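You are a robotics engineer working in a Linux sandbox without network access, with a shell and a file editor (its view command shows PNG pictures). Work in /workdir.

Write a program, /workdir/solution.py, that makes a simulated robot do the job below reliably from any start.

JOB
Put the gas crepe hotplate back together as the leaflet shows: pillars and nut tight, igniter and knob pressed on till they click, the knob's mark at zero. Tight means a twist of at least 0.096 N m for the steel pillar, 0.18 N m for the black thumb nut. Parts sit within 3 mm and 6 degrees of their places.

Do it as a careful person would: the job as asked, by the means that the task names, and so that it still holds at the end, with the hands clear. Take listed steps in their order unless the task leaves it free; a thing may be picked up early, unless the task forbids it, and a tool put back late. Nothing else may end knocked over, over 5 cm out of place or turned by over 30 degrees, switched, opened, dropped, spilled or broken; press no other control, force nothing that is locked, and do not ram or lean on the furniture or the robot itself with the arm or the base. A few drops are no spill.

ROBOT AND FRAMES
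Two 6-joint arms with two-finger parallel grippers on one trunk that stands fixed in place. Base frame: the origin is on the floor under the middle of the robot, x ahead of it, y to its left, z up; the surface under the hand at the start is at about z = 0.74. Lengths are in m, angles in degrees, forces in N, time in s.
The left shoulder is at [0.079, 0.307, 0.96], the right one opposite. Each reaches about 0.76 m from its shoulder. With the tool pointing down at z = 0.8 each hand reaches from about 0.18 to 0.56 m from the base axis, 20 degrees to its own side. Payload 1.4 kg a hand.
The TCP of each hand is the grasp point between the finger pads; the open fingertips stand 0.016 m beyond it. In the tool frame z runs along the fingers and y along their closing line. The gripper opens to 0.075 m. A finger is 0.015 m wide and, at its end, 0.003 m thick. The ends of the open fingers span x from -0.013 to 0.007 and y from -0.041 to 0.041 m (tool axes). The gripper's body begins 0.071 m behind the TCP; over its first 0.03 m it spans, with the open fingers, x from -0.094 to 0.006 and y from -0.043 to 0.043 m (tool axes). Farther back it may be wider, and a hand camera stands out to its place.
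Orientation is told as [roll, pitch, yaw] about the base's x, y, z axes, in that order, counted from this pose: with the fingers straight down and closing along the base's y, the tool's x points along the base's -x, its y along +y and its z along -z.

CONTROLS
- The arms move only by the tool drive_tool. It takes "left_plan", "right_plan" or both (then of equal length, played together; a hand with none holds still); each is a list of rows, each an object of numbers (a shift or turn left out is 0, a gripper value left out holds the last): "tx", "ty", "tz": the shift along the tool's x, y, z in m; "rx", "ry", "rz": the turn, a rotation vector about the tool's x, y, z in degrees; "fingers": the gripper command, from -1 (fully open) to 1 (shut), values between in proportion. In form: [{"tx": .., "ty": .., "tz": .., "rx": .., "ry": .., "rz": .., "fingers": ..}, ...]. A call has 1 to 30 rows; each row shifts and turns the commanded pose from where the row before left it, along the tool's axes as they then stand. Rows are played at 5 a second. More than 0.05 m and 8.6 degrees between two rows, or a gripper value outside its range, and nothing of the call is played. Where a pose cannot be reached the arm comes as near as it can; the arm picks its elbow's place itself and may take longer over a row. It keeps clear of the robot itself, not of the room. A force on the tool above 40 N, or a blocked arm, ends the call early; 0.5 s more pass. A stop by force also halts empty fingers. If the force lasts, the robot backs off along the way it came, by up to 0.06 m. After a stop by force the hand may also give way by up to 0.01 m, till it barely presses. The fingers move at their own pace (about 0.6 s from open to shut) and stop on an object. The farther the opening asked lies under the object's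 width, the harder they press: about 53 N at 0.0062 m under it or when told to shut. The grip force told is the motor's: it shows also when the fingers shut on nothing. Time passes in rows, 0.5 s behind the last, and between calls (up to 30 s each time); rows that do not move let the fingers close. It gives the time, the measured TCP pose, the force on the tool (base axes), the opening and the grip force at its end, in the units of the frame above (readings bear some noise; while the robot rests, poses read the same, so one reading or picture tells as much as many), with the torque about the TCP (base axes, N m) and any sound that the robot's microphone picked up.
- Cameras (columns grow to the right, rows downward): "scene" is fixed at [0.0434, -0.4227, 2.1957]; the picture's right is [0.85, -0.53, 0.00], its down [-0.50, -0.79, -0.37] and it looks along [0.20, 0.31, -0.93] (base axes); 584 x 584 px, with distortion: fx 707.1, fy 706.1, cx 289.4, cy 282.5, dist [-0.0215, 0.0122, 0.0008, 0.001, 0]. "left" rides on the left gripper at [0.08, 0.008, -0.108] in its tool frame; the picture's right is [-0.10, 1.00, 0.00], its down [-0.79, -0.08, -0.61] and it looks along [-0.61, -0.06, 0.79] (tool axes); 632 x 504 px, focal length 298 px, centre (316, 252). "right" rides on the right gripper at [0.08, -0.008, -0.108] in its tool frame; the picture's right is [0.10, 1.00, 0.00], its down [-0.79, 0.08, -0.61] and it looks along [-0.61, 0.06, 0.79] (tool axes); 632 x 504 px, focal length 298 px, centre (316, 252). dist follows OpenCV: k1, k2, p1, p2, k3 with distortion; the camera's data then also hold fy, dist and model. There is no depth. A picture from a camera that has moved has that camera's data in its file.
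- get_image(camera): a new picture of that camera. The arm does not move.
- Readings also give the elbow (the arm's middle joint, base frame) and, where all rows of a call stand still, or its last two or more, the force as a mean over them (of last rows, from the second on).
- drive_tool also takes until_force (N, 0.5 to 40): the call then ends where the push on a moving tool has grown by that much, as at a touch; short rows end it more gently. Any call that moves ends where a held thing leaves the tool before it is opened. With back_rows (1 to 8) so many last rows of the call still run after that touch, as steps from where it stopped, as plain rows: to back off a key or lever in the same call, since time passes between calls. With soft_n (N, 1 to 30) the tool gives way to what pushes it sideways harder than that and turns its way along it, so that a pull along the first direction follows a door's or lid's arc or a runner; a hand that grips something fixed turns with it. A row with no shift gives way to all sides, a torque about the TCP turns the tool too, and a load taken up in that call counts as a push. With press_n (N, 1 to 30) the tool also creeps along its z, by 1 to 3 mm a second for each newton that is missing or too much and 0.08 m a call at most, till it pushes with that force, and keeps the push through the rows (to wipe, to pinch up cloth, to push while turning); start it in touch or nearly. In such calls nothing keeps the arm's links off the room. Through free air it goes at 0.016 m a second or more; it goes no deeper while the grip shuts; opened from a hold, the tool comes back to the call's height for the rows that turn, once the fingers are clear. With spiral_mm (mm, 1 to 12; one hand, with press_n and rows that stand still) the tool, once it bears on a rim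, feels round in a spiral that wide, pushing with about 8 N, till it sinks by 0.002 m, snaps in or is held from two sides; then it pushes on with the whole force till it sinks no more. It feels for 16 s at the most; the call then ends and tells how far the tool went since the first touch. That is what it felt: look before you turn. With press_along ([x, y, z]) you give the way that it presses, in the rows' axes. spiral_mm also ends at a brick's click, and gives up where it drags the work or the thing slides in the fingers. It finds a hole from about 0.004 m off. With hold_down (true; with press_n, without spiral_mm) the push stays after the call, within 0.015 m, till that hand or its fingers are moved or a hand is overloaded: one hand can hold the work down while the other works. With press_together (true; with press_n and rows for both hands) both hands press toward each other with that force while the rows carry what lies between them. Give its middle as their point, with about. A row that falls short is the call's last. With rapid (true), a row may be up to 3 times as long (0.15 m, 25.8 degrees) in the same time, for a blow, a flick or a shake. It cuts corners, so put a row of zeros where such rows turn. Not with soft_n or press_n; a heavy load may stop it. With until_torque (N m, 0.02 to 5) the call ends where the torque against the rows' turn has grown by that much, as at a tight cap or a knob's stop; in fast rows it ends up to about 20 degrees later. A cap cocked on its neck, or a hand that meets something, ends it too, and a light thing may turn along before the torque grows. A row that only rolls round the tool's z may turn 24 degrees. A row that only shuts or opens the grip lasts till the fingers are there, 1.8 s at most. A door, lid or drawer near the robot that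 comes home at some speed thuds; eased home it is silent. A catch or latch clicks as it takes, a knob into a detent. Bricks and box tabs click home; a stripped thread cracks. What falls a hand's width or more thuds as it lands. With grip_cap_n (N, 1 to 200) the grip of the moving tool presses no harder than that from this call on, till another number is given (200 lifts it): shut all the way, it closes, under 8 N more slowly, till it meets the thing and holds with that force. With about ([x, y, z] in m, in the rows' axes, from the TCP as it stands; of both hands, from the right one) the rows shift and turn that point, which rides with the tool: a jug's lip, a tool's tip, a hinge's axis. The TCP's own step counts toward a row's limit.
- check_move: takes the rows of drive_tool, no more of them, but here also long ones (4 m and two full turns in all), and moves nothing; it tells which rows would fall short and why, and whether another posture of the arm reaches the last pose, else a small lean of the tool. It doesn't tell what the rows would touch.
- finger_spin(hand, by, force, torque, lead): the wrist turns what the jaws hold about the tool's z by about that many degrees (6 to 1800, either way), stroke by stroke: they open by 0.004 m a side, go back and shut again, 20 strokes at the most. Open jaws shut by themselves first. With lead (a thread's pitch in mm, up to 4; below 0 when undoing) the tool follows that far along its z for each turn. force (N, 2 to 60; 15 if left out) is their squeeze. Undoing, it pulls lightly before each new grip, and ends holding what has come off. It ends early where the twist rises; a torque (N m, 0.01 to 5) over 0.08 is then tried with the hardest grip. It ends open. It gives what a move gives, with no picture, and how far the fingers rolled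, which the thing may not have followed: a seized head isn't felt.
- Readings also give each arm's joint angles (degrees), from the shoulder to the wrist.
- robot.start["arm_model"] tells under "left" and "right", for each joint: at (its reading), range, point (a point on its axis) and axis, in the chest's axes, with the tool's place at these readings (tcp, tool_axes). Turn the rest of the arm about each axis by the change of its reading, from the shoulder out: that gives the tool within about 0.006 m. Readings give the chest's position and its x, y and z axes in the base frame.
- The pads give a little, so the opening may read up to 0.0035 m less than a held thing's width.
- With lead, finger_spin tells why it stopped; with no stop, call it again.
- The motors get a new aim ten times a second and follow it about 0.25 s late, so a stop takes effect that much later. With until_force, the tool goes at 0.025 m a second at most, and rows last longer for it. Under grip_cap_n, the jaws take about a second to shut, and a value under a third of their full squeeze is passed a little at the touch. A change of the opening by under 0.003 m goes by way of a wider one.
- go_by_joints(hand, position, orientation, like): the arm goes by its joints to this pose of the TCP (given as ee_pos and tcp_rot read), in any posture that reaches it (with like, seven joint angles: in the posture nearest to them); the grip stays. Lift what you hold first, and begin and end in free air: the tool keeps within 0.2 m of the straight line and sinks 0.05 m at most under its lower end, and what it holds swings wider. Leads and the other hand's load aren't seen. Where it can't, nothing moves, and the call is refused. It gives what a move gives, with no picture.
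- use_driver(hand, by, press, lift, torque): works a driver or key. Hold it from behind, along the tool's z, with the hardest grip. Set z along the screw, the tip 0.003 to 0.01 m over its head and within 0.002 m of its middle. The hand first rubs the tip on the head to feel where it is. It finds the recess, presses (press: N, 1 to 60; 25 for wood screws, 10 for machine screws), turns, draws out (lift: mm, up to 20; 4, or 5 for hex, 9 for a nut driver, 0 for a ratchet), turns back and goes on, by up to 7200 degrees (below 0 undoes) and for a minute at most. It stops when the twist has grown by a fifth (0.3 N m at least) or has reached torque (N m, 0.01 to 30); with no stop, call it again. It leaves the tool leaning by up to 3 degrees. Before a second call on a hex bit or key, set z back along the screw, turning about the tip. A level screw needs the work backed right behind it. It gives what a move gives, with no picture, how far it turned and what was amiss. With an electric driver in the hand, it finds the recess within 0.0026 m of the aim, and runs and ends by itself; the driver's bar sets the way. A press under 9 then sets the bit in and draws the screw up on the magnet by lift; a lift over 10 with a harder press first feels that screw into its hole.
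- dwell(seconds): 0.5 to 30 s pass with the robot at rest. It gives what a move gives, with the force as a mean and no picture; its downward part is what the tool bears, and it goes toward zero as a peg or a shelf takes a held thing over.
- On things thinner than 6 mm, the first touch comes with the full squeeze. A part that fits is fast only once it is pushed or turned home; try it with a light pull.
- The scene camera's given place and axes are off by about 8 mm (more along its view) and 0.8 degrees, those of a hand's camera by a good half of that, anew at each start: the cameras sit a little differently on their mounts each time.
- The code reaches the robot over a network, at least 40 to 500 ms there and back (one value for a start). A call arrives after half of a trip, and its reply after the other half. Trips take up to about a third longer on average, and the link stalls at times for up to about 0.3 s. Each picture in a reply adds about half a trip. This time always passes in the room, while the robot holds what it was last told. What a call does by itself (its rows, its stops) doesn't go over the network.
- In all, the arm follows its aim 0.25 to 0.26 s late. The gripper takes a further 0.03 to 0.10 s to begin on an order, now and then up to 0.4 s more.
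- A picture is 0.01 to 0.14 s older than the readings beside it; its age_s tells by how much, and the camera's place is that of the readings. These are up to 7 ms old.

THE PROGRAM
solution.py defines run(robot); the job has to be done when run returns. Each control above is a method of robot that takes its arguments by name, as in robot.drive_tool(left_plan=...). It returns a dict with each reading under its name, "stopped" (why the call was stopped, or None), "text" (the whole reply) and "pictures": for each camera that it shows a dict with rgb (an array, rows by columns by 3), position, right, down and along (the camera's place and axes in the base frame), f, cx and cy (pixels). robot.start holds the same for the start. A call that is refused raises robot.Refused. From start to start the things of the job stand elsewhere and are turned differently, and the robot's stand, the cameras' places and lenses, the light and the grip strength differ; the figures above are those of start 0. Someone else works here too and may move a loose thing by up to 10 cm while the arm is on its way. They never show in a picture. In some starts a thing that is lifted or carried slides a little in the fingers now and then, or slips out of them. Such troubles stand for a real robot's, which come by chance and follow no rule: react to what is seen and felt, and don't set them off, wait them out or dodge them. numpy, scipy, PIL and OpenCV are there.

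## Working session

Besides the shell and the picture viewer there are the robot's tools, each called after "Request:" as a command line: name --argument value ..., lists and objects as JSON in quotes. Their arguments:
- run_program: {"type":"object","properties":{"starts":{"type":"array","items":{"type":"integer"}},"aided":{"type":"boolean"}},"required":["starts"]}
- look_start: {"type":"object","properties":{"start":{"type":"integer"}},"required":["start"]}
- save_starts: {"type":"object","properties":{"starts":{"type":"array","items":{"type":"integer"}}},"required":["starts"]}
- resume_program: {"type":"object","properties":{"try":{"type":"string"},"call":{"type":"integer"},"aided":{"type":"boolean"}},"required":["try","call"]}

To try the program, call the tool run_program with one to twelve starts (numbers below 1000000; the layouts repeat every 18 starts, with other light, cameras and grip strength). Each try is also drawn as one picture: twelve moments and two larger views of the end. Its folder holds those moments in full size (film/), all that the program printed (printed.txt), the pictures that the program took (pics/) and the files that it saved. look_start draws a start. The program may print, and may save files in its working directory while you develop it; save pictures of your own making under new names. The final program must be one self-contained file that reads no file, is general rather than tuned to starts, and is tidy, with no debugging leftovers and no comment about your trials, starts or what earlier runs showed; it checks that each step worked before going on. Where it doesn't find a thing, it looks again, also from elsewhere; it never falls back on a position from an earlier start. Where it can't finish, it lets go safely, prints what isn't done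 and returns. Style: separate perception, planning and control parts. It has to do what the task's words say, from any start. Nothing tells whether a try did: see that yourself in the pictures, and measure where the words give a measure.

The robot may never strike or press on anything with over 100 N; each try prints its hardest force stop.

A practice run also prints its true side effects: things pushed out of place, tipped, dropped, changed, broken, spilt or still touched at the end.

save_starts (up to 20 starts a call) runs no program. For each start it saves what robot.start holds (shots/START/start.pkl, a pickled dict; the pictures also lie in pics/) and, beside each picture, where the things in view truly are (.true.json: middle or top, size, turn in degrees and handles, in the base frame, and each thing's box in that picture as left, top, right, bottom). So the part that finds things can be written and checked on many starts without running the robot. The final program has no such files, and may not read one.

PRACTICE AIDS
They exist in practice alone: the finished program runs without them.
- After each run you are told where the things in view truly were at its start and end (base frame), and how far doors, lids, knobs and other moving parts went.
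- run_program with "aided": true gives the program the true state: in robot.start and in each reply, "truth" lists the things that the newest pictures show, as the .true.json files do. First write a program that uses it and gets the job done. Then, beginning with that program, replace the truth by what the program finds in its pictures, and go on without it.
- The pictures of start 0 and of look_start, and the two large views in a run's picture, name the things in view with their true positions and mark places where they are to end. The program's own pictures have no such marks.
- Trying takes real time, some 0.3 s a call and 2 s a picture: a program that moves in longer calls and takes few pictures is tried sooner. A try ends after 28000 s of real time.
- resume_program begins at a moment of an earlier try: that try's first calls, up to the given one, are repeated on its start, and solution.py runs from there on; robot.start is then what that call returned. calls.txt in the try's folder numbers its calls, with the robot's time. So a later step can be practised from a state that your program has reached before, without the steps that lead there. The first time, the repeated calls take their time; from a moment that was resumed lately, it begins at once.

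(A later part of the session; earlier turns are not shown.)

```bash
cd /workdir; cat src/l_plan.py
```

```text
# ======================================================================================
# Planning: holds, and the legs by which a part gets to its seat
# ======================================================================================

YAWS = np.arange(0, 360, 10)
STAGING_COST, DRAG_COST, TROUBLE_COST = 2.5, 10.0, 3.0
DRAG_REACH, STROKE_REACH, BODY_SHIFT = 0.68, 0.705, 0.041
SHIELD_FLARE, LYING_ROOM = 8.0, 0.033

# For each kind: the width between the pads, the height of the fingertips over its foot, and the grip force.
GRIPS = {PILLAR: (0.018, 0.040, 42), IGNITER: (0.016, 0.031, 30), SLEEVE: (0.025, 0.005, 35), NUT: (0.027, 0.0065, 40),
         CAP: (0.0255, 0.004, 35), KNOB: (0.035, 0.006, 35), BURNER: (0.0355, 0.0118, 200), SHIELD: (0.005, 0.006, 200),
         PLATE: (0.005, None, 200), POST: (0.012, 0.022, 200), NOZZLE: (0.024, 0.004, 15)}

# For each kind, over its seat: the top of its peg, and a height that it gets under only by going on.
FITS = {PILLAR: (0.010, 0.0065), IGNITER: (0.012, 0.006), SHIELD: (0.054, 0.009), SLEEVE: (0.0505, 0.004), BURNER: (0.0305, 0.004),
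        NUT: (0.012, 0.008), CAP: (0.009, 0.004), PLATE: (0.007, 0.007), KNOB: (0.012, 0.006)}


class Hold:
    """A way to hold a part: the tool's pose in the part's frame, before a turn about the part's axis.

    A hold that drags has the shut fingers lying on the part's top."""

    def __init__(self, kind, tool, cost=0.0, drags=False):
        self.kind, self.tool, self.cost, self.drags = kind, tool, cost, drags
        self.width, _, self.force = GRIPS[kind]
        self.opening = 0.0 if drags else self.width + (0.014 if kind in (SHIELD, PLATE) else 0.012)

    def at(self, pose, yaw):
        return pose @ Pose(R=rot_z(yaw)) @ self.tool

    @property
    def blindness(self):
        """The cost of seeing a small part from the side, where its distance is hard to tell, or a tall one end on."""
        slant = angle_between(self.tool.R @ -MOUNT["left"].p, -UP)
        end_on = max(18 - slant, 0) * (self.kind in (PILLAR, IGNITER))
        return (max(slant - 64, end_on) / 7.5) ** 2 if isinstance(self.kind, Turned) else 0.0

    def way_out(self, pose, yaw):
        """The direction in which the open fingers come off the part."""
        return pose.R @ rot_z(yaw) @ HANDLES[0].R[:, 2] if self.kind is PLATE else UP


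def pinch(point, lean, pad):
    """The leaning tool that has a point (x, z) of its pads at this point."""
    R = tool_axes(0, lean)
    return Pose(point - R @ [pad[0], 0.0, pad[1]], R)


def holds_of(kind):
    height = GRIPS[kind][1]
    if kind in (PILLAR, IGNITER):
        leans = (-120, -110, -100, -90, -55, -50, -45, -40, -20, -10, 0, 10, 20, 30, 37, 44, 50, 55, 60, 65, 70, 90, 100, 110, 120)
        tips = np.interp(np.abs(leans), (70, 90, 100, 120), (0.016, 0.012, 0.012, 0.015))
        return [Hold(kind, pinch(UP * (height + 0.012 * (60 < lean < 80)), lean, (-0.003, tip))) for lean, tip in zip(leans, tips)]
    if kind is POST:
        return [Hold(kind, pinch(UP * height, lean, (-0.003, 0.008))) for lean in (30, 37, 44, 50, 55)]
    if kind is PLATE:
        return [Hold(kind, HANDLES[0] @ Pose(R=rot_z(turn)) @ pinch(np.array([HANDLE_LEG, 0, -0.031]), lean, (-0.002, 0.0165)),
                     abs(lean - 20) / 30) for turn in (0, 180) for lean in (5, 15, 25, 35, 45)]
    corners = [(lean, (-0.003 + 0.007 * np.clip(lean / 30, -1, 1), 0.017)) for lean in (-38, -30, -20, -10, 0, 10, 20, 30, 37, 44, 50, 54)]
    if kind is SHIELD:
        walls = [Pose([0.0, side * 0.077, height], rot_x(-side * SHIELD_FLARE)) for side in (-1, 1)]
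        return [Hold(kind, wall @ pinch(np.zeros(3), lean, pad)) for lean, pad in corners for wall in walls]
    across = [pinch(UP * kind.height / 2, lean, (-0.003, 0.012)) for lean in (-105, -90, 90, 105) if kind in (SLEEVE, NUT, CAP, KNOB)]
    upended = [kind.end_for_end @ pinch(np.array([-0.003, 0.0, height]), lean, (0.004, 0.017)) for lean in (37, 44, 50) if kind in TWO_ENDED]
    aside = [Hold(kind, pinch(UP * (height + 0.004), lean, (-0.010, 0.016)), 1.0) for lean in (12, 14, 16) if kind is KNOB]
    return [Hold(kind, tool) for tool in [pinch(UP * height, lean, pad) for lean, pad in corners] + across + upended] + aside


def drags_of(kind):
    """The shut fingers, hooked over the far edge of a part's top or into its bore: this reaches farther than any pinch."""
    edge, top = (HUB_RADIUS, HUB_TOP) if kind is BURNER else (kind.profile[-1][0], kind.height)
    hooks = [(edge, 0.007, 0.0), (edge, 0.003, 4.0)] + [(0.006, 0.0, 12.0)] * (kind in (SLEEVE, BURNER))
    holds = []
    for (far, overhang, cost), lean, roll in itertools.product(hooks, (42, 48, 53, 57, 60, 63, 65), (-90, 90)):
        R = tool_axes(0, lean) @ rot_z(roll)
        underside = [-0.003, -math.copysign(0.0037, R[2, 1]), 0.016 - overhang / math.sin(math.radians(lean))]
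        holds.append(Hold(kind, Pose([far, 0.0, top] - R @ underside, R), cost, drags=True))
    return holds


HOLDS = {kind: holds_of(kind) for kind in GRIPS}
DRAGS = {kind: drags_of(kind) for kind in (SLEEVE, BURNER, NUT, CAP, KNOB)}


def tool_costs(linkage, tools, balls, space, rises=(0.0, 0.02, 0.045), lift=0.015):
    """How awkward it is to bring the tool down to each pose, the last lift of the way straight; infinite where it cannot be done.

    An elbow that is nearly straight is dear, because the motors then sense forces that are not there; after trouble it is dearer."""
    leans = np.array([angle_between(tool.R[:, 2], -UP) for tool in tools])
    margins = np.array([linkage.margin(linkage.joints(tool)) if lean < 72 else 0 for tool, lean in zip(tools, leans)])
    costs, good = np.full(len(tools), math.inf), np.nonzero(margins > 1.5)[0]
    if len(good):
        tools = [tools[k] for k in good]
        lifted = np.array([linkage.joints(tool.raised(lift)) for tool in tools])
        margins = np.minimum(margins[good], [linkage.margin(q) for q in lifted])
        bends = np.minimum(lifted[:, 2], [linkage.joints(tool)[2] for tool in tools])
        gap, floor = (np.reshape(gaps, (len(good), -1)).min(1) for gaps in space.gaps(balls, [t.raised(z) for t in tools for z in rises]))
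        low = np.array([space.table + 0.008 - (tool.apply(HAND_BALLS[:, :3])[:, 2] - HAND_BALLS[:, 3]).min() for tool in tools])
        own = own_gaps(linkage.hand, balls, tools)
        troubles = np.array([space.troubles(linkage.hand, tool) for tool in tools])
        straight = LEAST_BEND + 3 + 3 * np.minimum(troubles, 2) - bends
        terms = [leans[good] / 35, (14 - margins) / 9, straight / 3, (0.008 - gap) / 0.004, low / 0.004, (0.012 - own) / 0.008]
        total = np.sum(np.maximum(terms, 0) ** 2, 0) + TROUBLE_COST * troubles
        costs[good] = np.where((gap > 0.001) & (floor > 0.0012) & (margins > 0.8) & (own > -0.004), total, math.inf)
    return costs


def levelled(pose):
    """The pose of a lying round part, rolled so that its y axis is level."""
    y = unit(np.cross(UP, pose.R[:, 2]))
    return Pose(pose.p, np.c_[np.cross(y, pose.R[:, 2]), y, pose.R[:, 2]]) if pose.lies else pose


def hold_costs(linkage, holds, pose, space, lift=0.015):
    """The cost of each hold, at each yaw, on a part with this pose."""
    kind, costs = holds[0].kind, np.full((len(holds), len(YAWS)), math.inf)
    step = 180 if pose.lies or kind in (PLATE, NOZZLE) else 60 if kind is BURNER and not holds[0].drags else 10
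    if length((pose.p - arm_base(linkage.hand))[:2]) < 0.77 + kind.radius:
        for row, hold in enumerate(holds):
            tools = [hold.at(pose, yaw) for yaw in YAWS[::step // 10]]
            balls = gripper_balls(hold.opening, None if hold.drags or kind is POST else hold.width)
            costs[row, ::step // 10] = hold.cost + tool_costs(linkage, tools, balls, space, lift=lift)
    return costs


class Leg:
    """One carry of a part by one hand, to its seat or to a stop on the table."""

    def __init__(self, hand, thing, hold, yaw, goal, cost):
        self.hand, self.thing, self.hold, self.yaw, self.goal, self.cost, self.final = hand, thing, hold, yaw, goal, cost, False


def cheapest(legs):
    """The cheapest of these legs that can be done, or None."""
    return min((leg for leg in legs if np.isfinite(leg.cost)), key=lambda leg: leg.cost, default=None)


def steps_of(thing):
    """How many of the yaws it takes till a part looks the same again; a fallen knob's mark is not known."""
    return max(1, thing.kind.repeat // 10) if thing.pose.tilt < 45 else 1


def best_leg(hand, thing, goal, first, second):
    """The leg by the cheapest hold that suits the tables of costs at both of its ends."""
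    period = steps_of(thing)
    first, second = (costs.reshape(len(costs), -1, period) for costs in (first, second))
    total = first.min(1) + second.min(1)
    row, offset = np.unravel_index(np.argmin(total), total.shape)
    pick, place = (YAWS[np.argmin(costs[row, :, offset]) * period + offset] for costs in (first, second))
    return Leg(hand, thing, HOLDS[thing.kind][row], pick, goal @ Pose(R=rot_z(place - pick)), total[row, offset])


def free_spots(radius, space, border, hands, count):
    """Places on the table, well apart, where a part can be left between two legs."""
    points = np.array([(x, y, space.table) for x in np.arange(0.26, 0.72, 0.02) for y in np.arange(-0.7, 0.7, 0.02)])
    room = np.min([thing.distance(points + UP * 0.004) for thing in space.things], 0) - radius
    room = np.minimum(room, [depth_within(border, point) - radius for point in points])
    reach = np.max([np.linalg.norm((points - arm_base(hand))[:, :2], axis=1) for hand in hands], 0)
    worth = np.where((room > 0.012) & (reach < 0.68), np.minimum(room, 0.06) - 0.25 * np.abs(reach - 0.45), -math.inf)
    spots = []
    while len(spots) < count and np.isfinite(worth.max()):
        spots.append(points[np.argmax(worth)])
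        worth[np.linalg.norm(points - spots[-1], axis=1) < 0.05] = -math.inf
    return spots


def plan_put_down(linkage, kind, in_tool, opening, space, border):
    """A free place on the table for a held part, standing if that can be done; None if there is none."""
    standing = [Pose(spot, rot_z(yaw)) for spot in free_spots(kind.radius, space, border, [linkage.hand], 24) for yaw in YAWS]
    lying = [laid(kind, spot, yaw) @ Pose(R=rot_z(roll)) for spot in free_spots(LYING_ROOM, space, border, [linkage.hand], 4)
             for yaw in YAWS[::3] for roll in YAWS if isinstance(kind, Turned)]
    for poses in filter(None, (standing, lying)):
        costs = tool_costs(linkage, [pose @ in_tool.inv() for pose in poses], gripper_balls(opening), space)
        if np.isfinite(costs.min()):
            return poses[int(np.argmin(costs))]
    return None


def drag_legs(linkage, thing, space):
    """Legs by which one hand draws a far part nearer."""
    hand, holds, inward = linkage.hand, DRAGS[thing.kind], (arm_base(linkage.hand) - thing.pose.p)[:2]
    first = hold_costs(linkage, holds, thing.pose, space) if length(inward) > DRAG_REACH else np.full(1, math.inf)
    for turn, way in itertools.product((0, -25, 25), (0.055, 0.03)) if np.isfinite(first.min()) else ():
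        goal = thing.pose.shifted(bearing(heading(inward) + turn) * way)
        lane = np.linspace(thing.pose.p, goal.p, 6)[1:] + UP * 0.005
        if all(other.distance(lane).min() > thing.kind.radius + 0.004 for other in space.things):
            total = np.max([first] + [hold_costs(linkage, holds, thing.pose.blend(goal, share), space) for share in (0.5, 1.0)], 0)
            total += (wrap(YAWS + thing.pose.yaw - heading(-inward) - turn) / 8) ** 2
            row, column = np.unravel_index(np.argmin(total), total.shape)
            yield Leg(hand, thing, holds[row], YAWS[column], goal, DRAG_COST + total[row, column] / 4 + abs(turn) / 20 - 20 * way)


class Route:
    """The ways in which one part can get from where it is to a seat."""

    def __init__(self, linkages, thing, seat, space, border):
        thing.pose = levelled(thing.pose)
        self.linkages, self.thing, self.seat, self.space, self.border = linkages, thing, seat, space.without(thing), border
        self.picks = {hand: self.costs(hand, thing.pose) for hand in HANDS}
        self.places = {hand: self.costs(hand, seat, FITS[thing.kind][0] + 0.005) + self.sight_costs(hand) for hand in HANDS}

    def sight_costs(self, hand):
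        """What each hold costs in sight at the seat.

        The plate is watched by the other hand, so its handle on that side is dearer; with the knob, the camera must stay off the plate."""
        kind, seat = self.thing.kind, self.seat
        costs = np.array([[hold.blindness] for hold in HOLDS[kind]])
        if kind not in (PLATE, KNOB):
            return costs
        tools = [[hold.at(seat, yaw) for yaw in YAWS] for hold in HOLDS[kind]]
        if kind is PLATE:
            return 6.0 * np.array([[SIDE[hand] * (tool.p - seat.p)[1] < 0 for tool in row] for row in tools])
        outward = np.array([[(seat.inv() @ tool @ MOUNT[hand]).p[0] for tool in row] for row in tools])
        return costs + (np.maximum(0.045 - outward, 0) / 0.025) ** 2

    def costs(self, hand, pose, lift=0.015):
        return hold_costs(self.linkages[hand], HOLDS[self.thing.kind], pose, self.space, lift)

    def direct(self):
        for hand in HANDS:
            leg = best_leg(hand, self.thing, self.seat, self.picks[hand], self.places[hand])
            leg.final = True
            if self.thing.kind is KNOB and self.thing.pose.tilt > 45:
                leg.cost = math.inf
            yield leg

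    def staged(self, first, second):
        """Legs that stand the part on the table, from where the second hand takes it on."""
        thing = self.thing
        for spot in free_spots(thing.kind.radius, self.space, self.border, (first, second), 8):
            stops = {hand: self.costs(hand, Pose(spot)) for hand in {first, second}}
            for steps in range(steps_of(thing)):
                there, onward = (np.roll(stops[hand], -steps, 1) for hand in (first, second))
                leg = best_leg(first, thing, Pose(spot, rot_z(10 * steps)), self.picks[first], there)
                leg.cost += STAGING_COST + best_leg(second, thing, self.seat, onward, self.places[second]).cost
                yield leg

    def relaid(self, hand):
        """Legs that lay a fallen part on its side elsewhere, from where it can be stood up."""
        thing, kind = self.thing, self.thing.kind
        spots = free_spots(LYING_ROOM, self.space, self.border, [hand], 8)
        standing = np.min([self.costs(hand, Pose(spot)) for spot in spots] or [self.places[hand]], 0)
        for spot, turn in itertools.product(spots, range(0, 360, 30)):
            pose = laid(kind, spot, turn)
            there = self.costs(hand, pose)
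            leg = best_leg(hand, thing, pose, self.picks[hand], there)
            leg.cost += 2 * STAGING_COST + best_leg(hand, thing, pose, there, standing).cost
            yield leg

    def first_leg(self):
        """The first leg of the cheapest way, or None."""
        thing, legs = self.thing, list(self.direct())

        def dearer_than(cost):
            return min(leg.cost for leg in legs) > cost

        for first, second in itertools.product(HANDS, HANDS):
            if dearer_than(self.picks[first].min() + self.places[second].min() + STAGING_COST + 1):
                legs += self.staged(first, second)
        if np.isfinite(min(costs.min() for costs in self.places.values())):
            for hand in HANDS:
                if thing.pose.tilt > 45 and dearer_than(self.picks[hand].min() + 2 * STAGING_COST + 6):
                    legs += self.relaid(hand)
                if thing.pose.tilt < 45 and thing.kind in DRAGS and min(costs.min() for costs in self.picks.values()) > 6:
                    legs += drag_legs(self.linkages[hand], thing, self.space)
        return cheapest(legs)


def plan_stroke(linkage, kind, pose, space):
    """The hold with the widest free swing about a part's axis: its worth, itself, and the yaws at which its strokes begin and end."""
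    options = []
    for hold in HOLDS[kind]:
        balls = gripper_balls(hold.opening)
        costs = tool_costs(linkage, [hold.at(pose, yaw) for yaw in range(0, 360, 5)], balls, space, (0.0,), 0.005)
        free = costs < min(costs.min() + 1.6, 1e9)
        for start in np.nonzero(free & ~np.roll(free, 1))[0]:
            run = int(np.argmin(np.roll(free, -start))) - 1
            middle, half = 5 * start + 2.5 * run, min(2.5 * run, 100)
            if run > 2:
                options.append((math.log(half) - 0.25 * costs.min() - 0.06 * hold.blindness, hold, middle + half, middle - half))
    return max(options, key=lambda option: option[0], default=None)


def reach_to(point):
    return min(length((point - arm_base(hand))[:2]) for hand in HANDS)


def hemmed_in(linkages, thing, body):
    """Whether the body, once its pillars stand, keeps the hands from the straight way to a far part."""
    def cost(*obstacles):
        space = Space(body.p[2], obstacles)
        pinches = [hold_costs(linkage, HOLDS[thing.kind], thing.pose, space).min() for linkage in linkages.values()]
        return min(pinches + [leg.cost for linkage in linkages.values() for leg in drag_legs(linkage, thing, space)])

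    if thing.kind not in DRAGS or thing.pose.tilt > 45 or reach_to(thing.pose.p) < DRAG_REACH:
        return False
    hemmed = cost(Thing(BODY, body), *(Thing(PILLAR, body @ seat) for seat in SEATS[PILLAR]))
    return hemmed > DRAG_COST + 1.5 and hemmed > cost() + 1.0


def body_shifts(linkages, body, space):
    """The shifts of the body that would help, best first: toward the arms if a stud is too far off, else out of the way to a far part."""
    studs = body.apply([seat.p for seat in SEATS[PILLAR]])
    rim = body.apply(np.concatenate([solid.corners for solid in BODY.solids[1:5]]) * [1, 1, 0] + UP * 0.01)
    others = [thing for thing in space.things if thing.kind is not BODY]

    def farthest(shift):
        return max(map(reach_to, studs + shift))

    def room(shift):
        return min(other.distance(rim + shift * share).min() for other in others for share in (0.5, 0.75, 1.0))

    shifts = [bearing(a) * BODY_SHIFT * share for a in range(70, 291, 5) for share in (1.0, 0.85, 0.7)]
    if farthest(0.0) > STROKE_REACH:
        return sorted((shift for shift in shifts if farthest(shift) < farthest(0.0) - 0.01 and room(shift) > 0.005), key=farthest)
    for thing in others:
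        if hemmed_in(linkages, thing, body):
            aside = np.cross(UP, outward(nearest_hand(thing.pose.p), thing.pose.p))
            aside *= np.sign(aside @ (body.p - thing.pose.p))
            shifts = [shift for shift in shifts if shift @ aside > 0.015 and farthest(shift) < STROKE_REACH - 0.02 and room(shift) > 0.008]
            return sorted(shifts, key=lambda shift: -shift @ aside - min(room(shift), 0.018))
    return []


def plan_body_shift(linkages, body, space):
    """The leg that slides the body by its post; None if there is no need or way."""
    post = Thing(POST, body.raised(PAN_FLOOR))
    post.seat = Pose(UP * PAN_FLOOR)
    legs = []
    for shift, hand in itertools.product(body_shifts(linkages, body, space)[:1], HANDS):
        costs = hold_costs(linkages[hand], HOLDS[POST], post.pose, space) + np.abs(wrap(YAWS + body.yaw - heading(-shift))) / 20
        costs += angle_between(outward(hand, body.p), -shift) / 15
        row, column = np.unravel_index(np.argmin(costs), costs.shape)
        legs.append(Leg(hand, post, HOLDS[POST][row], YAWS[column], post.pose.shifted(shift), costs[row, column]))
    return cheapest(legs)


def plan_burner_turn(linkages, burner, turn, space):
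    """The leg that turns the seated burner by so many degrees, held across one of its nozzles; None if there is no way."""
    legs = []
    for hand, point in itertools.product(HANDS, NOZZLES):
        spoke = Pose(point, rot_z(heading(point)))
        nozzle, goal = Thing(NOZZLE, burner.pose @ spoke), burner.pose @ Pose(R=rot_z(turn)) @ spoke
        nozzle.seat = burner.seat @ spoke
        costs = sum(hold_costs(linkages[hand], HOLDS[NOZZLE], pose, space.without(burner)) for pose in (nozzle.pose, goal))
        row, column = np.unravel_index(np.argmin(costs), costs.shape)
        legs.append(Leg(hand, nozzle, HOLDS[NOZZLE][row], YAWS[column], goal, costs[row, column]))
    return cheapest(legs)


class Hunt:
    """Where a hidden peg may be, given the covariance (square mm) of the aim and the places at which a part did not go on."""

    OFFSETS = np.array([(x, y, 0.0) for x in np.arange(-7, 7.1, 0.4) for y in np.arange(-7, 7.1, 0.4)]) / 1000

    def __init__(self, covariance):
        offsets = self.OFFSETS[:, :2] * 1000
        self.belief = (1 + (offsets @ np.linalg.inv(covariance) * offsets).sum(1) / 3) ** -2.5

    def nearness(self, offset):
        return np.exp(-(np.linalg.norm(self.OFFSETS - offset, axis=1) / 0.0011) ** 3)

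    def next_after(self, miss):
        self.belief *= 1 - 0.85 * self.nearness(miss)
        return max(self.OFFSETS, key=lambda offset: self.belief @ self.nearness(offset))
```

```bash
cd /workdir; cat src/r_job.py
```

```text
# ======================================================================================
# The job, step by step as the leaflet lists it
# ======================================================================================

ATTEMPTS = 7
TROUBLES = (Setback, ValueError, LookupError, ArithmeticError, cv2.error)

# For parts that have play on their seats: how far off (mm, degrees of tilt, degrees of turn) they may be left.
LEEWAY = {BURNER: (9.0, 9.0, 2.0), PLATE: (2.3, 1.3, 4.5), KNOB: (9.0, 9.0, 5.5)}


class Askew(Setback):
    """A part was seen to sit badly; it only has to be set anew."""


class Job:
    def __init__(self, robot):
        self.bench = Bench(robot)
        self.hands, self.part, self.body_slid = Hands(self.bench), None, False

    def choose_leg(self, kind, seat):
        """The next leg of the loose part that is easiest to bring to this seat."""
        bench, body = self.bench, self.bench.calibration.body

        def rank(thing):
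            return length(thing.pose.p - (body @ seat).p) > 0.015, thing.setbacks, thing.pose.tilt > 45, length(thing.middle - body.p)

        for _ in range(2):
            loose = [thing for thing in bench.things if thing.kind is kind and thing.seat is None]
            for thing in sorted(loose, key=rank):
                leg = Route(bench.linkages, thing, body @ seat, bench.space, bench.border).first_leg()
                if leg:
                    return leg
            bench.things = [thing for thing in bench.things if thing not in loose]
            bench.search(kind, loose[0].middle if loose else None)
        raise Missing(f"no {kind.name} is within reach")

    def carry(self, kind, seat):
        """Takes a loose part to this seat, or to a stop on its way there."""
        hands, leg = self.hands, self.choose_leg(kind, seat)
        thing = self.part = leg.thing
        dbg("==", kind.name, leg.hand, leg.final, "drag" * leg.hold.drags, "cost %.1f" % leg.cost, "lean %.0f/%.0f" % tuple(angle_between(leg.hold.at(p, leg.yaw).R[:, 2], -UP) for p in (thing.pose, leg.goal)), thing.pose.p * 1000, "" if leg.final else leg.goal.p * 1000)  #DBG
        if leg.hold.drags:
            hands.drag(leg)
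            if length(self.bench.find_anew(thing).middle - thing.middle) > 0.02:
                self.bench.shunned.append(hands.focus)
            return
        fallen = thing.pose.tilt > 45
        hands.pick(leg)
        goal = hands.place(leg.goal, leg.final)
        if leg.final and kind in (IGNITER, KNOB):
            hands.click(goal)
        hands.release()
        thing.pose, thing.seat = (goal, seat) if leg.final else (goal, None)
        self.bench.calibration.bare &= not (leg.final and kind is SHIELD)
        self.bench.shunned.clear()
        if kind is KNOB and fallen and not goal.lies:
            self.bench.find_anew(thing)

    def approve(self, thing):
        """Takes a part as fast if it is seen to sit well; else it is to be set anew."""
        seen = self.hands.check(thing)
        shift, tilt, turn = LEEWAY.get(thing.kind, (5.0, math.inf, math.inf))
        off = seen.minus(thing.pose)
        thing.fast = length(off[:3]) < shift and length(off[3:5]) < tilt and abs(off[5]) < turn
        if not thing.fast:
            thing.pose, thing.seat = seen, None
            raise Askew(f"the {thing.kind.name} sits askew")
        if thing.kind in LEEWAY:
            thing.pose = seen if thing.kind is PLATE else Pose(thing.pose.p, rot_z(seen.yaw))

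    def tighten(self, thing):
        """Screws a part tight; if it is then seen to stand proud of its seat, it is screwed on."""
        for _ in range(2):
            self.hands.screw(thing)
            thing.pose = self.bench.calibration.body @ thing.seat
            proud = self.hands.check(thing).minus(thing.pose)[2]
            if proud < 2.3:
                break
            thing.screwed = max(0.0, THREADS[thing.kind][0] - 360 * proud)
        else:
            print(f"A {thing.kind.name} will not turn further, but seems to stand {proud:.0f} mm proud.")

    def burner_turn(self):
        """The leg that turns the burner back if it has crept round under the nut, else None."""
        bench, burner, view = self.bench, self.bench.seated(BURNER), self.bench.arm.picture()
        if burner is None: return None  #DBG
        bench.sight(bench.arm, view)
        turn = (bench.calibration.body.yaw + burner.seat.yaw - self.hands.see_burner(view, 5.0).yaw + 30) % 60 - 30
        return plan_burner_turn(bench.linkages, burner, turn, bench.space) if abs(turn) > LEEWAY[BURNER][2] else None

    def fasten(self, thing):
        """Makes a threaded part tight, the nut with the burner straight under it."""
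        self.tighten(thing)
        for _ in range(3 if thing.kind is NUT else 0):
            if self.burner_turn() is None:
                break
            self.hands.slacken(thing)
            for _ in range(3):
                leg = self.burner_turn()
                if leg is None:
                    break
                dbg("== turn burner", leg.hand, leg.goal.minus(leg.thing.pose), leg.cost)  #DBG
                self.hands.turn_burner(leg)
            self.tighten(thing)
        thing.fast = True

    def clear_hand(self):
        """Gets the hand clear after a setback; what it holds is put down on the table."""
        bench, hands = self.bench, self.hands
        arm, grasp = bench.arm, hands.grasp
        if grasp and grasp.firm and grasp.thing.seat is None:
            grasp.bear(0.0)
            space = bench.space.without(grasp.thing)
            goal = plan_put_down(arm.linkage, grasp.thing.kind, grasp.in_tool, grasp.hold.opening, space, bench.border) or grasp.origin
            hands.place(goal, False)
            hands.release()
            grasp.thing.pose = goal
        elif grasp:
            hands.release()
        else:
            hands.let_go(arm, arm.opening + 0.012 * arm.squeezing)

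    def recover(self, trouble):
        """Clears the hand, and looks for the part that has gone astray or else at the body."""
        bench, hands, grasp = self.bench, self.hands, self.hands.grasp
        if bench.busy is None or not bench.things or isinstance(trouble, Askew):
            return
        lost = grasp.thing if grasp and not grasp.firm else getattr(trouble, "thing", None)
        if hands.focus and (grasp or not lost):
            bench.shunned.append(hands.focus)
        if self.part:
            self.part.setbacks += 1
        hands.focus = None
        self.clear_hand()
        if lost not in bench.things or lost.seat is not None:
            bench.locate_body(bench.busy)
        if lost in bench.things and lost.seat is not None:
            hands.check(lost)
        elif lost in bench.things:
            bench.find_anew(lost).setbacks = lost.setbacks - 1
        elif grasp and grasp.thing.seat is None and grasp.thing.kind in TWO_ENDED:
            bench.examine(grasp.thing)

    def mount(self, kind, seat):
        """Brings a part of this kind to its seat and fastens it."""
        bench = self.bench
        for _ in range(5):
            if not any(thing.seat is seat for thing in bench.things):
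                self.carry(kind, seat)
        thing = next((thing for thing in bench.things if thing.seat is seat), None)
        if thing is None:
            raise Setback(f"a {kind.name} does not get to its seat")
        if kind in THREADS:
            self.fasten(thing)
        else:
            self.approve(thing)

    def shift_body(self):
        """Slides the body a little if a stud is too far off to screw a pillar on, or if it bars the way to a far part."""
        leg = None if self.body_slid else plan_body_shift(self.bench.linkages, self.bench.calibration.body, self.bench.space)
        if leg:
            dbg("== body", leg.hand, leg.cost, (leg.goal.p - leg.thing.pose.p) * 1000)  #DBG
            self.hands.slide_body(leg)
            self.body_slid = True
            self.bench.locate_body(leg.hand, 3, 3)

    def insist(self, step, *details):
        """Does a step; after a setback it clears up and tries anew."""
        trouble, patience, self.bench.body_checked = None, ATTEMPTS, False
        self.bench.shunned.clear()
        while patience > 0:
            try:
                if trouble:
                    self.recover(trouble)
                return step(*details)
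            except TROUBLES as setback:
                dbg("!!", setback)  #DBG
                if not isinstance(setback, Setback): import traceback; dbg("!! BUG", traceback.format_exc())  #DBG
                if self.bench.robot.t > DBG.limit: raise Setback("dev time")  #DBG
                trouble, patience = setback, patience - (4 if isinstance(setback, Missing) else 1)
        raise trouble

    def work(self):
        self.insist(self.bench.survey)
        dev_plan(self)  #DBG
        self.insist(self.shift_body)
        for kind, seats in SEATS.items():
            if kind in DBG.skip: continue  #DBG
            for seat in seats:
                if self.bench.robot.t > DBG.limit: raise Setback("dev time")  #DBG
                self.insist(self.mount, kind, seat)
        self.bench.park(self.bench.busy)

    def give_up(self, trouble):
        """Lets go safely and tells what is left to do."""
        for step in (self.clear_hand, lambda: self.bench.park(self.bench.busy)):
            try:
                if self.bench.busy:
                    step()
            except TROUBLES as setback:
                print(f"While clearing up: {setback}.")
        done = [thing.kind for thing in self.bench.things if thing.seat is not None and thing.fast]
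        left = [f"{len(seats) - done.count(kind)} x {kind.name}" for kind, seats in SEATS.items() if done.count(kind) < len(seats)]
        print(f"Not finished, because {trouble}. Still to be fitted: {', '.join(left) or 'nothing'}.")


def run(robot):
    job = Job(robot)
    try:
        job.work()
        print("The hotplate is put together.")
    except TROUBLES as trouble:
        job.give_up(trouble)
```

```bash
cd /workdir; cat dev/exG.py; echo ------; cat dev/probe.py; echo -----; cat dev/rec.py; echo ----; cat dev/y9.py; cat src/p_bench.py
```

```text
np.set_printoptions(precision=1,suppress=True,linewidth=200)
def dbg(*a,**k): pass
def run(robot):
    cal=Calibration()
    for hand in HANDS:
        arm=Arm(robot,hand,cal); home=arm.q.copy()
        for base in ([10,50,35,0,83,24],[10,50,35,0,90,-40],[0,20,80,0,90,0]):
            out=[]
            for q3 in (70,78,82,85,87,70):
                q=np.array(base,float); q[3]=q3
                if forward(hand,q).p[2]<0.9: out.append('low'); continue
                try:
                    d=DITHER
                    arm.play(arm.rows([q]+[q+d*s*(-1)**k for k,s in enumerate((1,.7,.4,.2))]+[q])+[{}])
                except Setback as s: out.append(str(s))
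                out.append('%.1f (%.2f)'%(arm.q[3]-q3,length(arm.reply[hand+'_moment'])))
            print(hand,base,*out)
        arm.play(arm.rows([home]))
------
np.set_printoptions(precision=1,suppress=True,linewidth=200)
def dbg(*a,**k): pass
def run(robot):
    r=robot.start; h='right'; f=open('trace.txt','w')
    def show(tag,r):
        P=read_pose(r,h); print(tag,P.p*1000,'q',inverse(h,P)[:4],'F',r[h+'_wrist_force'],'STOP' if r['stopped'] else '',[r[k] for k in r if 'reach' in k] or '',file=f,flush=True); return P
    P0=show('start',r); S=SimpleNamespace(aim=P0)
    def go(tag,off,n=1,rest=2):
        goal=P0.shifted(np.array(off)/1000); rows=[]
        for k in range(n):
            nxt=S.aim.blend(goal,1/(n-k)); st=S.aim.inv()@nxt; S.aim=nxt
            rows.append(dict(zip(ROW_KEYS,map(float,np.r_[st.p,vec_of(st.R)]))))
        r=robot.drive_tool(right_plan=rows+[{}]*rest); P=show('%s %s aimq %s'%(tag,off,inverse(h,goal)[1:4]),r)
        if r['stopped']: S.aim=P; print(r['text'][:600],file=f)
        return r['stopped']
    for tag,dx,dy in (('beside',4,-30),('near',-8,-32)):
        go(tag,[dx,dy,0],4); go(tag,[dx,dy,-36],8)
        for z in range(39,61,3):
            if go(tag,[dx,dy,-z]): break
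        robot.get_image(camera='right')
        go(tag,[dx-8,dy,0],8)
    go('on',[-4,-1,0],4); go('on',[-4,-1,-36],8)
    for z in range(39,61,3):
        if go('on',[-4,-1,-z]): break
    robot.get_image(camera='right'); go('up',[-8,0,0],8)
-----
import pickle, time as _time, os
class Rec:
    """development wrapper: logs every call and reply; can replay the calls of an earlier try first"""
    def __init__(s,robot,replay=None,upto=0):
        s._r=robot; s.start=robot.start; s.Refused=robot.Refused; s._f=open('log.pkl','wb'); s.n=0; s.t=0; s.truth=[]; s.old=[]; s.upto=upto
        if replay:
            with open(replay,'rb') as f:
                while True:
                    try: e=pickle.load(f)
                    except Exception: break
                    if e[1]!='note' and e[0]<=upto: s.old.append(e)
            for e in s.old:
                for c in e[3]['pictures'].values(): c['rgb']=cv2.imdecode(c['rgb'],1)
            s.start=s.old[0][3]
        s._put('start',{},s.start)
    def _put(s,name,kw,r):
        s.t=r.get('time_s',s.t); s.truth=r.get('truth',s.truth)
        r=dict(r); r.pop('arm_model',None)
        r['pictures']={c:{**p,'rgb':cv2.imencode('.png',p['rgb'])[1]} for c,p in r.get('pictures',{}).items()}
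        pickle.dump((s.n,name,kw,r,_time.time()),s._f); s._f.flush()
    def note(s,**kw): s._put('note',kw,{})
    def __getattr__(s,name):
        f=getattr(s._r,name)
        def g(**kw):
            s.n+=1
            if s.n<=s.upto:
                e=s.old[s.n]; assert e[1]==name,(s.n,e[1],name)
                s._put(name,e[2],e[3])
                if 'refused' in e[3]: raise s.Refused(e[3]['refused'])
                return e[3]
            try: r=f(**kw)
            except s.Refused as e: s._put(name,kw,{'refused':str(e)}); raise
            s._put(name,kw,r); return r
        return g
----
from y7 import *
def job(n):
    b,F=true_layout(n); rng=np.random.default_rng(n); P=[t.pose for t in F]; out=[]
    for k in range(4 if n in (2,3,13,14,15) else 1):
        err=rng.normal(size=10)*[.3,.2,.3,1.2,1,2.5,4,2,.1,.1]+[0,0,.2,1.2,0,0,0,0,0,0]
        for t,p in zip(F,P): t.pose=p.shifted(rng.normal(size=3)*[.002,.002,.0005])
        Ls={h:Linkage(h,err) for h in HANDS}; t0=time.time(); leg=plan_body_shift(Ls,b,Space(.74,F+[Thing(BODY,b)]))
        s='%d %.1fs '%(n,time.time()-t0)
        if leg:
            sh=leg.goal.p-leg.thing.pose.p; T=leg.hold.at(leg.thing.pose,leg.yaw); rim=b.apply(np.concatenate([x.corners for x in BODY.solids[1:5]])*[1,1,0]+UP*.01)
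            s+='%s cost %.1f dir %.0f len %.0f head %.0f lean %.0f q %s gaps %s'%(leg.hand,leg.cost,heading(sh),length(sh)*1e3,heading(T.R[:,2]),angle_between(T.R[:,2],-UP),np.round(Ls[leg.hand].joints(T)),sorted((round(1e3*o.distance(rim+sh).min()),o.kind.name[-5:]) for o in F)[:2])
            s+=str([best(Ls,t,built(b.shifted(sh))) for t in F if t.kind in DRAGS and reach_to(t.pose.p)>.72])
        out.append(s)
    return '\n'.join(out)
if __name__=='__main__':
    with Pool(2) as p:
        for s in p.imap(job,range(18)): print(s,flush=True)
# ======================================================================================
# Control: the work bench, its calibration and the survey of the table
# ======================================================================================

# Points that the survey looks at, in the body's frame; y is counted toward the looking hand's side.
SURVEY = [(-0.2, 0.06), (-0.21, 0.2), (-0.23, 0.33), (-0.23, 0.46), (-0.17, 0.52), (-0.13, 0.42), (-0.14, 0.28),
          (0.04, 0.46), (0.2, 0.36), (0.1, 0.24), (0.2, 0.1)]
INVENTORY = [LEAFLET, PLATE, SHIELD, BURNER, BOARD, SLEEVE, KNOB, NUT, IGNITER] + [PILLAR] * 3 + [CAP] * 6
SURE_MERIT = 0.4


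class Bench:
    """The robot with all that it knows of the table."""

    def __init__(self, robot):
        self.robot, self.calibration = robot, Calibration()
        self.arms = {hand: Arm(robot, hand, self.calibration) for hand in HANDS}
        self.things, self.shunned, self.wood, self.border, self.busy = [], [], {}, None, None
        self.guards, self.body_checked = [], False

    @property
    def table(self):
        return self.calibration.table

    @property
    def arm(self):
        """The arm that is at work."""
        return self.arms[self.busy]

    @property
    def linkages(self):
        return {hand: self.calibration.linkage(hand) for hand in HANDS}

    @property
    def space(self):
        known = self.calibration.body_slot is not None
        return Space(self.table, self.things + self.guards + ([Thing(BODY, self.calibration.body)] if known else []), self.shunned)

    def take_arm(self, hand):
        """The arm to work with; the other one goes to rest first."""
        if self.busy != hand:
            self.park(OTHER[hand])
            self.busy = hand
        return self.arms[hand]

    def park(self, hand):
        arm, self.busy = self.arms[hand], hand
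        try:
            self.travel(arm, rest_pose(hand))
        except (Short, Blocked):
            self.travel(arm, Pose([0.36, 0.3 * SIDE[hand], 0.98], TOOL_DOWN))
            self.travel(arm, rest_pose(hand))

    def path(self, arm, goal, opening=0.0, grasp=None):
        """A free way for the hand, and what it holds, from where it is to the goal."""
        arm.drift = Pose()
        balls, space = gripper_balls(max(arm.opening, opening)), self.space
        if grasp:
            balls, space = np.r_[balls, load_balls(grasp.thing.kind, grasp.in_tool)], space.without(grasp.thing)
        way = plan_path(arm.linkage, arm.pose, within_reach(arm.linkage, goal), space, balls)
        if way is None:
            raise Blocked(f"the {arm.hand} hand has no free way")
        return way

    def travel(self, arm, goal, opening=None, **options):
        arm.move(*self.path(arm, goal, opening or 0.0), opening=opening, **options)

    def sight(self, arm, view, held=None, slack=0.0, learn=False):
        """Matches a view with the body, which makes the arm's moves nearby exact. Tells whether it did."""
        clear = view.clear.copy()
        for thing in self.things:
            if thing is held or (thing.pose.p[2] > self.table + 0.03 and thing.kind is not SHIELD):
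                thing.blot_out(view)
        matched = self.calibration.sight_body(view, learn, slack) or self.calibration.sight_body(view, False, slack, 4.0)
        if matched:
            arm.drift = view.camera @ (self.calibration.linkage(arm.hand).pose(view.q) @ view.mount).inv()
        view.clear = clear
        return matched

    def neighbours(self, thing):
        """The things that may hide a part of this one."""
        return [other for other in self.space.things if other is not thing
                and length((other.middle - thing.middle)[:2]) < thing.kind.radius + other.kind.radius + 0.08]

    def surroundings(self, thing, view):
        """The neighbours of a thing; those that look like it are blotted out of the view."""
        others = self.neighbours(thing)
        for other in others:
            if other.kind is thing.kind:
                other.blot_out(view)
        return others

    def seated(self, kind):
        return next((thing for thing in self.things if thing.kind is kind and thing.seat is not None), None)

    def look_at(self, hand, target, distance, earlier=None, **wishes):
        """A picture of the target, from another side than the earlier poses, to which it adds its own."""
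        earlier = [] if earlier is None else earlier
        pose = plan_look(self.calibration.linkage(hand), target, distance, self.space, earlier, **wishes)
        if pose is None:
            return None
        arm = self.take_arm(hand)
        earlier.append(pose)
        try:
            self.travel(arm, pose, opening=MAX_OPENING, rest=2)
        except Short:
            dbg("!! look", pose.p)  #DBG
            arm.play([{"fingers": -1.0}, {}])
        except Blocked:
            dbg("!! look blocked", pose.p)  #DBG
            return None
        return arm.picture()

    @contextlib.contextmanager
    def lookout(self):
        """Lends the idle arm, posted where it sees the body past the busy hand, or None if there is no such place."""
        busy, idle, body = self.busy, OTHER[self.busy], self.calibration.body
        self.guards, self.busy = hand_guards(busy, self.arm.pose), idle
        try:
            try:
                view = self.look_at(idle, body.apply([-0.08, 0.0, 0.07]), 0.26, floor=0.15, side=body.R @ [-0.6, 0.45 * SIDE[idle], 1.0])
                yield self.arms[idle] if view else None
            finally:
                self.park(idle)
        finally:
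            self.guards, self.busy = [], busy

    def spot_body(self, views):
        for x, y in ((0.45, 0.05), (0.45, -0.1), (0.6, 0.2), (0.6, -0.2), (0.35, 0.3), (0.35, -0.3), (0.65, 0.0)):
            body = find_body(views, self.table)
            if body is not None:
                return body
            view = self.look_at("left" if y > 0 else "right", np.array([x, y, self.table]), 0.36, floor=0.18)
            views = [view] if view else []
        raise Setback("the hotplate's body was not found")

    def calibrate(self, hand, rough):
        """Views of the body from several sides tell the arm's errors and the body's place."""
        calibration, poses, views = self.calibration, [], []
        for count in (5, 2, 2):
            fresh = [self.look_at(hand, rough.apply([-0.03, 0.0, 0.05]), 0.24, poses, steep=0.3, floor=0.15) for _ in range(count)]
            fresh = [view for view in fresh if view]
            if fresh and not views:
                calibration.learn_mount(fresh)
            if not self.wood:
                calibration.put_body(find_body(fresh[:2], self.table) or rough, 15, 6)
            views += fresh
            if calibration.learn_views(views):
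                dbg("calibrate", hand, len(views), calibration.arm_state(hand))  #DBG
                return views
        raise Setback(f"the {hand} camera could not be matched with the hotplate's body")

    def sweep(self, hand, shift=0.0):
        """Pictures of this hand's half of the table."""
        poses = []
        targets = [self.calibration.body.apply([x + shift, (y - shift) * SIDE[hand], 0.0]) for x, y in SURVEY]
        views = [self.look_at(hand, target, 0.28, poses, steep=2.0, floor=0.15) for target in targets]
        return [view for view in views if view]

    def chart(self, views, middle, reach, known, make=Chart):
        for view in views:
            dye(self.calibration.place_view(view), self.wood[view.hand])
        return make(views, self.table, middle, np.array(reach), [Thing(BODY, self.calibration.body), *known], self.border)

    def survey(self):
        """Calibrates both arms and finds all things; it looks again at what is doubtful or missing."""
        self.calibration.reset()
        self.things, self.wood, self.border = [], {}, None
        rough, views = self.spot_body([arm.picture() for arm in self.arms.values()]), []
        for hand in HANDS:
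            fresh = self.calibrate(hand, rough)
            rough = self.calibration.body
            fresh += self.sweep(hand)
            self.wood[hand] = wood_tint(fresh)
            views += fresh
        for shift in (0.04, -0.03, None):
            chart = self.chart(views, rough.p, (0.36, 0.66), [])
            self.things, self.border = chart.find(INVENTORY), chart.border
            doubtful = [thing for thing in self.things if thing.merit < SURE_MERIT and isinstance(thing.kind, Turned)]
            dbg("chart", len(self.things), [thing.kind.name for thing in doubtful].__repr__())  #DBG
            if shift is None or (len(self.things) == len(INVENTORY) and not doubtful):
                break
            for thing in sorted(doubtful, key=lambda thing: thing.middle[1]):
                views += self.close_views(thing.middle, 2)
            if len(self.things) < len(INVENTORY):
                views += [view for hand in HANDS for view in self.sweep(hand, shift)]
        for thing in self.things:
            if thing.pose.lies:
                self.examine(thing)

    def close_views(self, point, count, distance=0.22, floor=0.1):
        hand, poses = nearest_hand(point), []
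        return [view for view in (self.look_at(hand, point, distance, poses, floor=floor) for _ in range(count)) if view]

    def examine(self, thing):
        """Looks at a part that may have fallen from several sides, to learn just how it rests."""
        along = unit(thing.pose.R[:, 2] * [1, 1, 0]) if thing.pose.lies else bearing(0)
        sides = [UP + along, UP * 2 + np.cross(UP, along), UP - along, UP * 2 - np.cross(UP, along)]
        views = [self.look_at(nearest_hand(thing.middle), thing.middle, 0.2, floor=0.04, side=side) for side in sides]
        if any(views):
            thing.pose = orient_thing(thing, [view for view in views if view], self.neighbours(thing)).pose
            for view in filter(None, views): dbg("examine", tru(self, thing), thing.pose.tilt, view=view, things=[thing])  #DBG

    def locate_body(self, hand, shift=3.0, turn=2.0):
        """Measures the body's place anew; it has likely moved by no more than shift mm and turn degrees."""
        calibration, earlier, fitted = self.calibration, self.calibration.body_slot, 0
        riders = [(thing, calibration.body.inv() @ thing.pose) for thing in self.things if thing.pose.p[2] > self.table + 0.03]
        calibration.loosen_body(shift, turn)
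        for attempt in range(3):
            poses, views, fitted = [], [], 0
            while len(views) - fitted < 3 and fitted < 3:
                views.append(self.look_at(hand, calibration.body.apply([-0.05, 0.0, 0.05]), 0.24, poses, steep=0.3, floor=0.15))
                fitted += bool(views[-1]) and self.sight(self.arms[hand], views[-1], learn=True)
            dbg("body", fitted, len(views), calibration.body.p * 1000, calibration.body.yaw)  #DBG
            if fitted < 2 and attempt < 2:
                calibration.put_body(self.spot_body([view for view in views if view]), 15, 6)
            elif fitted < 2:
                calibration.body_slot = earlier
            for thing, place in riders:
                thing.pose = calibration.body @ place
            if fitted >= 2:
                self.body_checked = True
                return
            hand = nearest_hand(calibration.body.p)
        raise Setback("the hotplate's body is not where it was")

    def search_near(self, kind, spot, views):
        """Looks round a spot for a thing that stands on the table, and then for one that has fallen anyhow."""
        spot, floor = np.r_[spot[:2], self.table], 0.14 if isinstance(kind, Turned) else 0.21
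        for reach in (0.13, 0.22):
            views += self.close_views(spot, 3, 0.16 + reach, floor)
            for found in self.chart(views, spot, [reach + kind.radius] * 2, self.things).find([kind]):
                if found.merit > SURE_MERIT + 0.1 * (kind is not PILLAR):
                    return found
        for toward in (90, 170, 190, 270, 0):
            views += self.close_views(spot + bearing(toward) * (0.06 + kind.radius), 1, 0.28, floor)
        heap = self.chart(views, spot, [0.24 + kind.radius] * 2, self.things, Heap)
        guesses = heap.guesses(kind)
        for _ in range(3):
            if guesses:
                guess, *others = guesses
                guesses = [other for other in others if length(other.middle - guess.middle) > 0.02]
                fresh = self.close_views(guess.middle, 4, 0.2 + kind.radius, floor)
                found, share = fit_fallen(guess, fresh, self.space.things, self.table) if len(fresh) > 1 else (None, 0.0)
                if found: dbg("confirm", found.middle * 1000, found.pose.tilt, share, tru(self, found), view=fresh[0], things=[found])  #DBG
                if share > 0.36 and heap.possible(found):
                    return found
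        return None

    def find_anew(self, thing):
        self.things.remove(thing)
        return self.search(thing.kind, thing.middle)

    def search(self, kind, spot=None):
        """Looks for a missing thing round the spot where it was last, and then all over the table."""
        views = []
        found = None if spot is None else self.search_near(kind, spot, views)
        for shift in (0.0, 0.04):
            if not found:
                views += [view for hand in HANDS for view in self.sweep(hand, shift)]
                found = next(iter(self.chart(views, self.calibration.body.p, (0.36, 0.66), self.things).find([kind])), None)
        if not found:
            raise Missing(f"a {kind.name} is not to be found")
        dbg("search", kind.name, len(views), found.pose.p * 1000, found.pose.tilt, tru(self, found))  #DBG
        self.things.append(found)
        if found.pose.tilt > 45 or kind in TWO_ENDED:
            self.examine(found)
        return found
```

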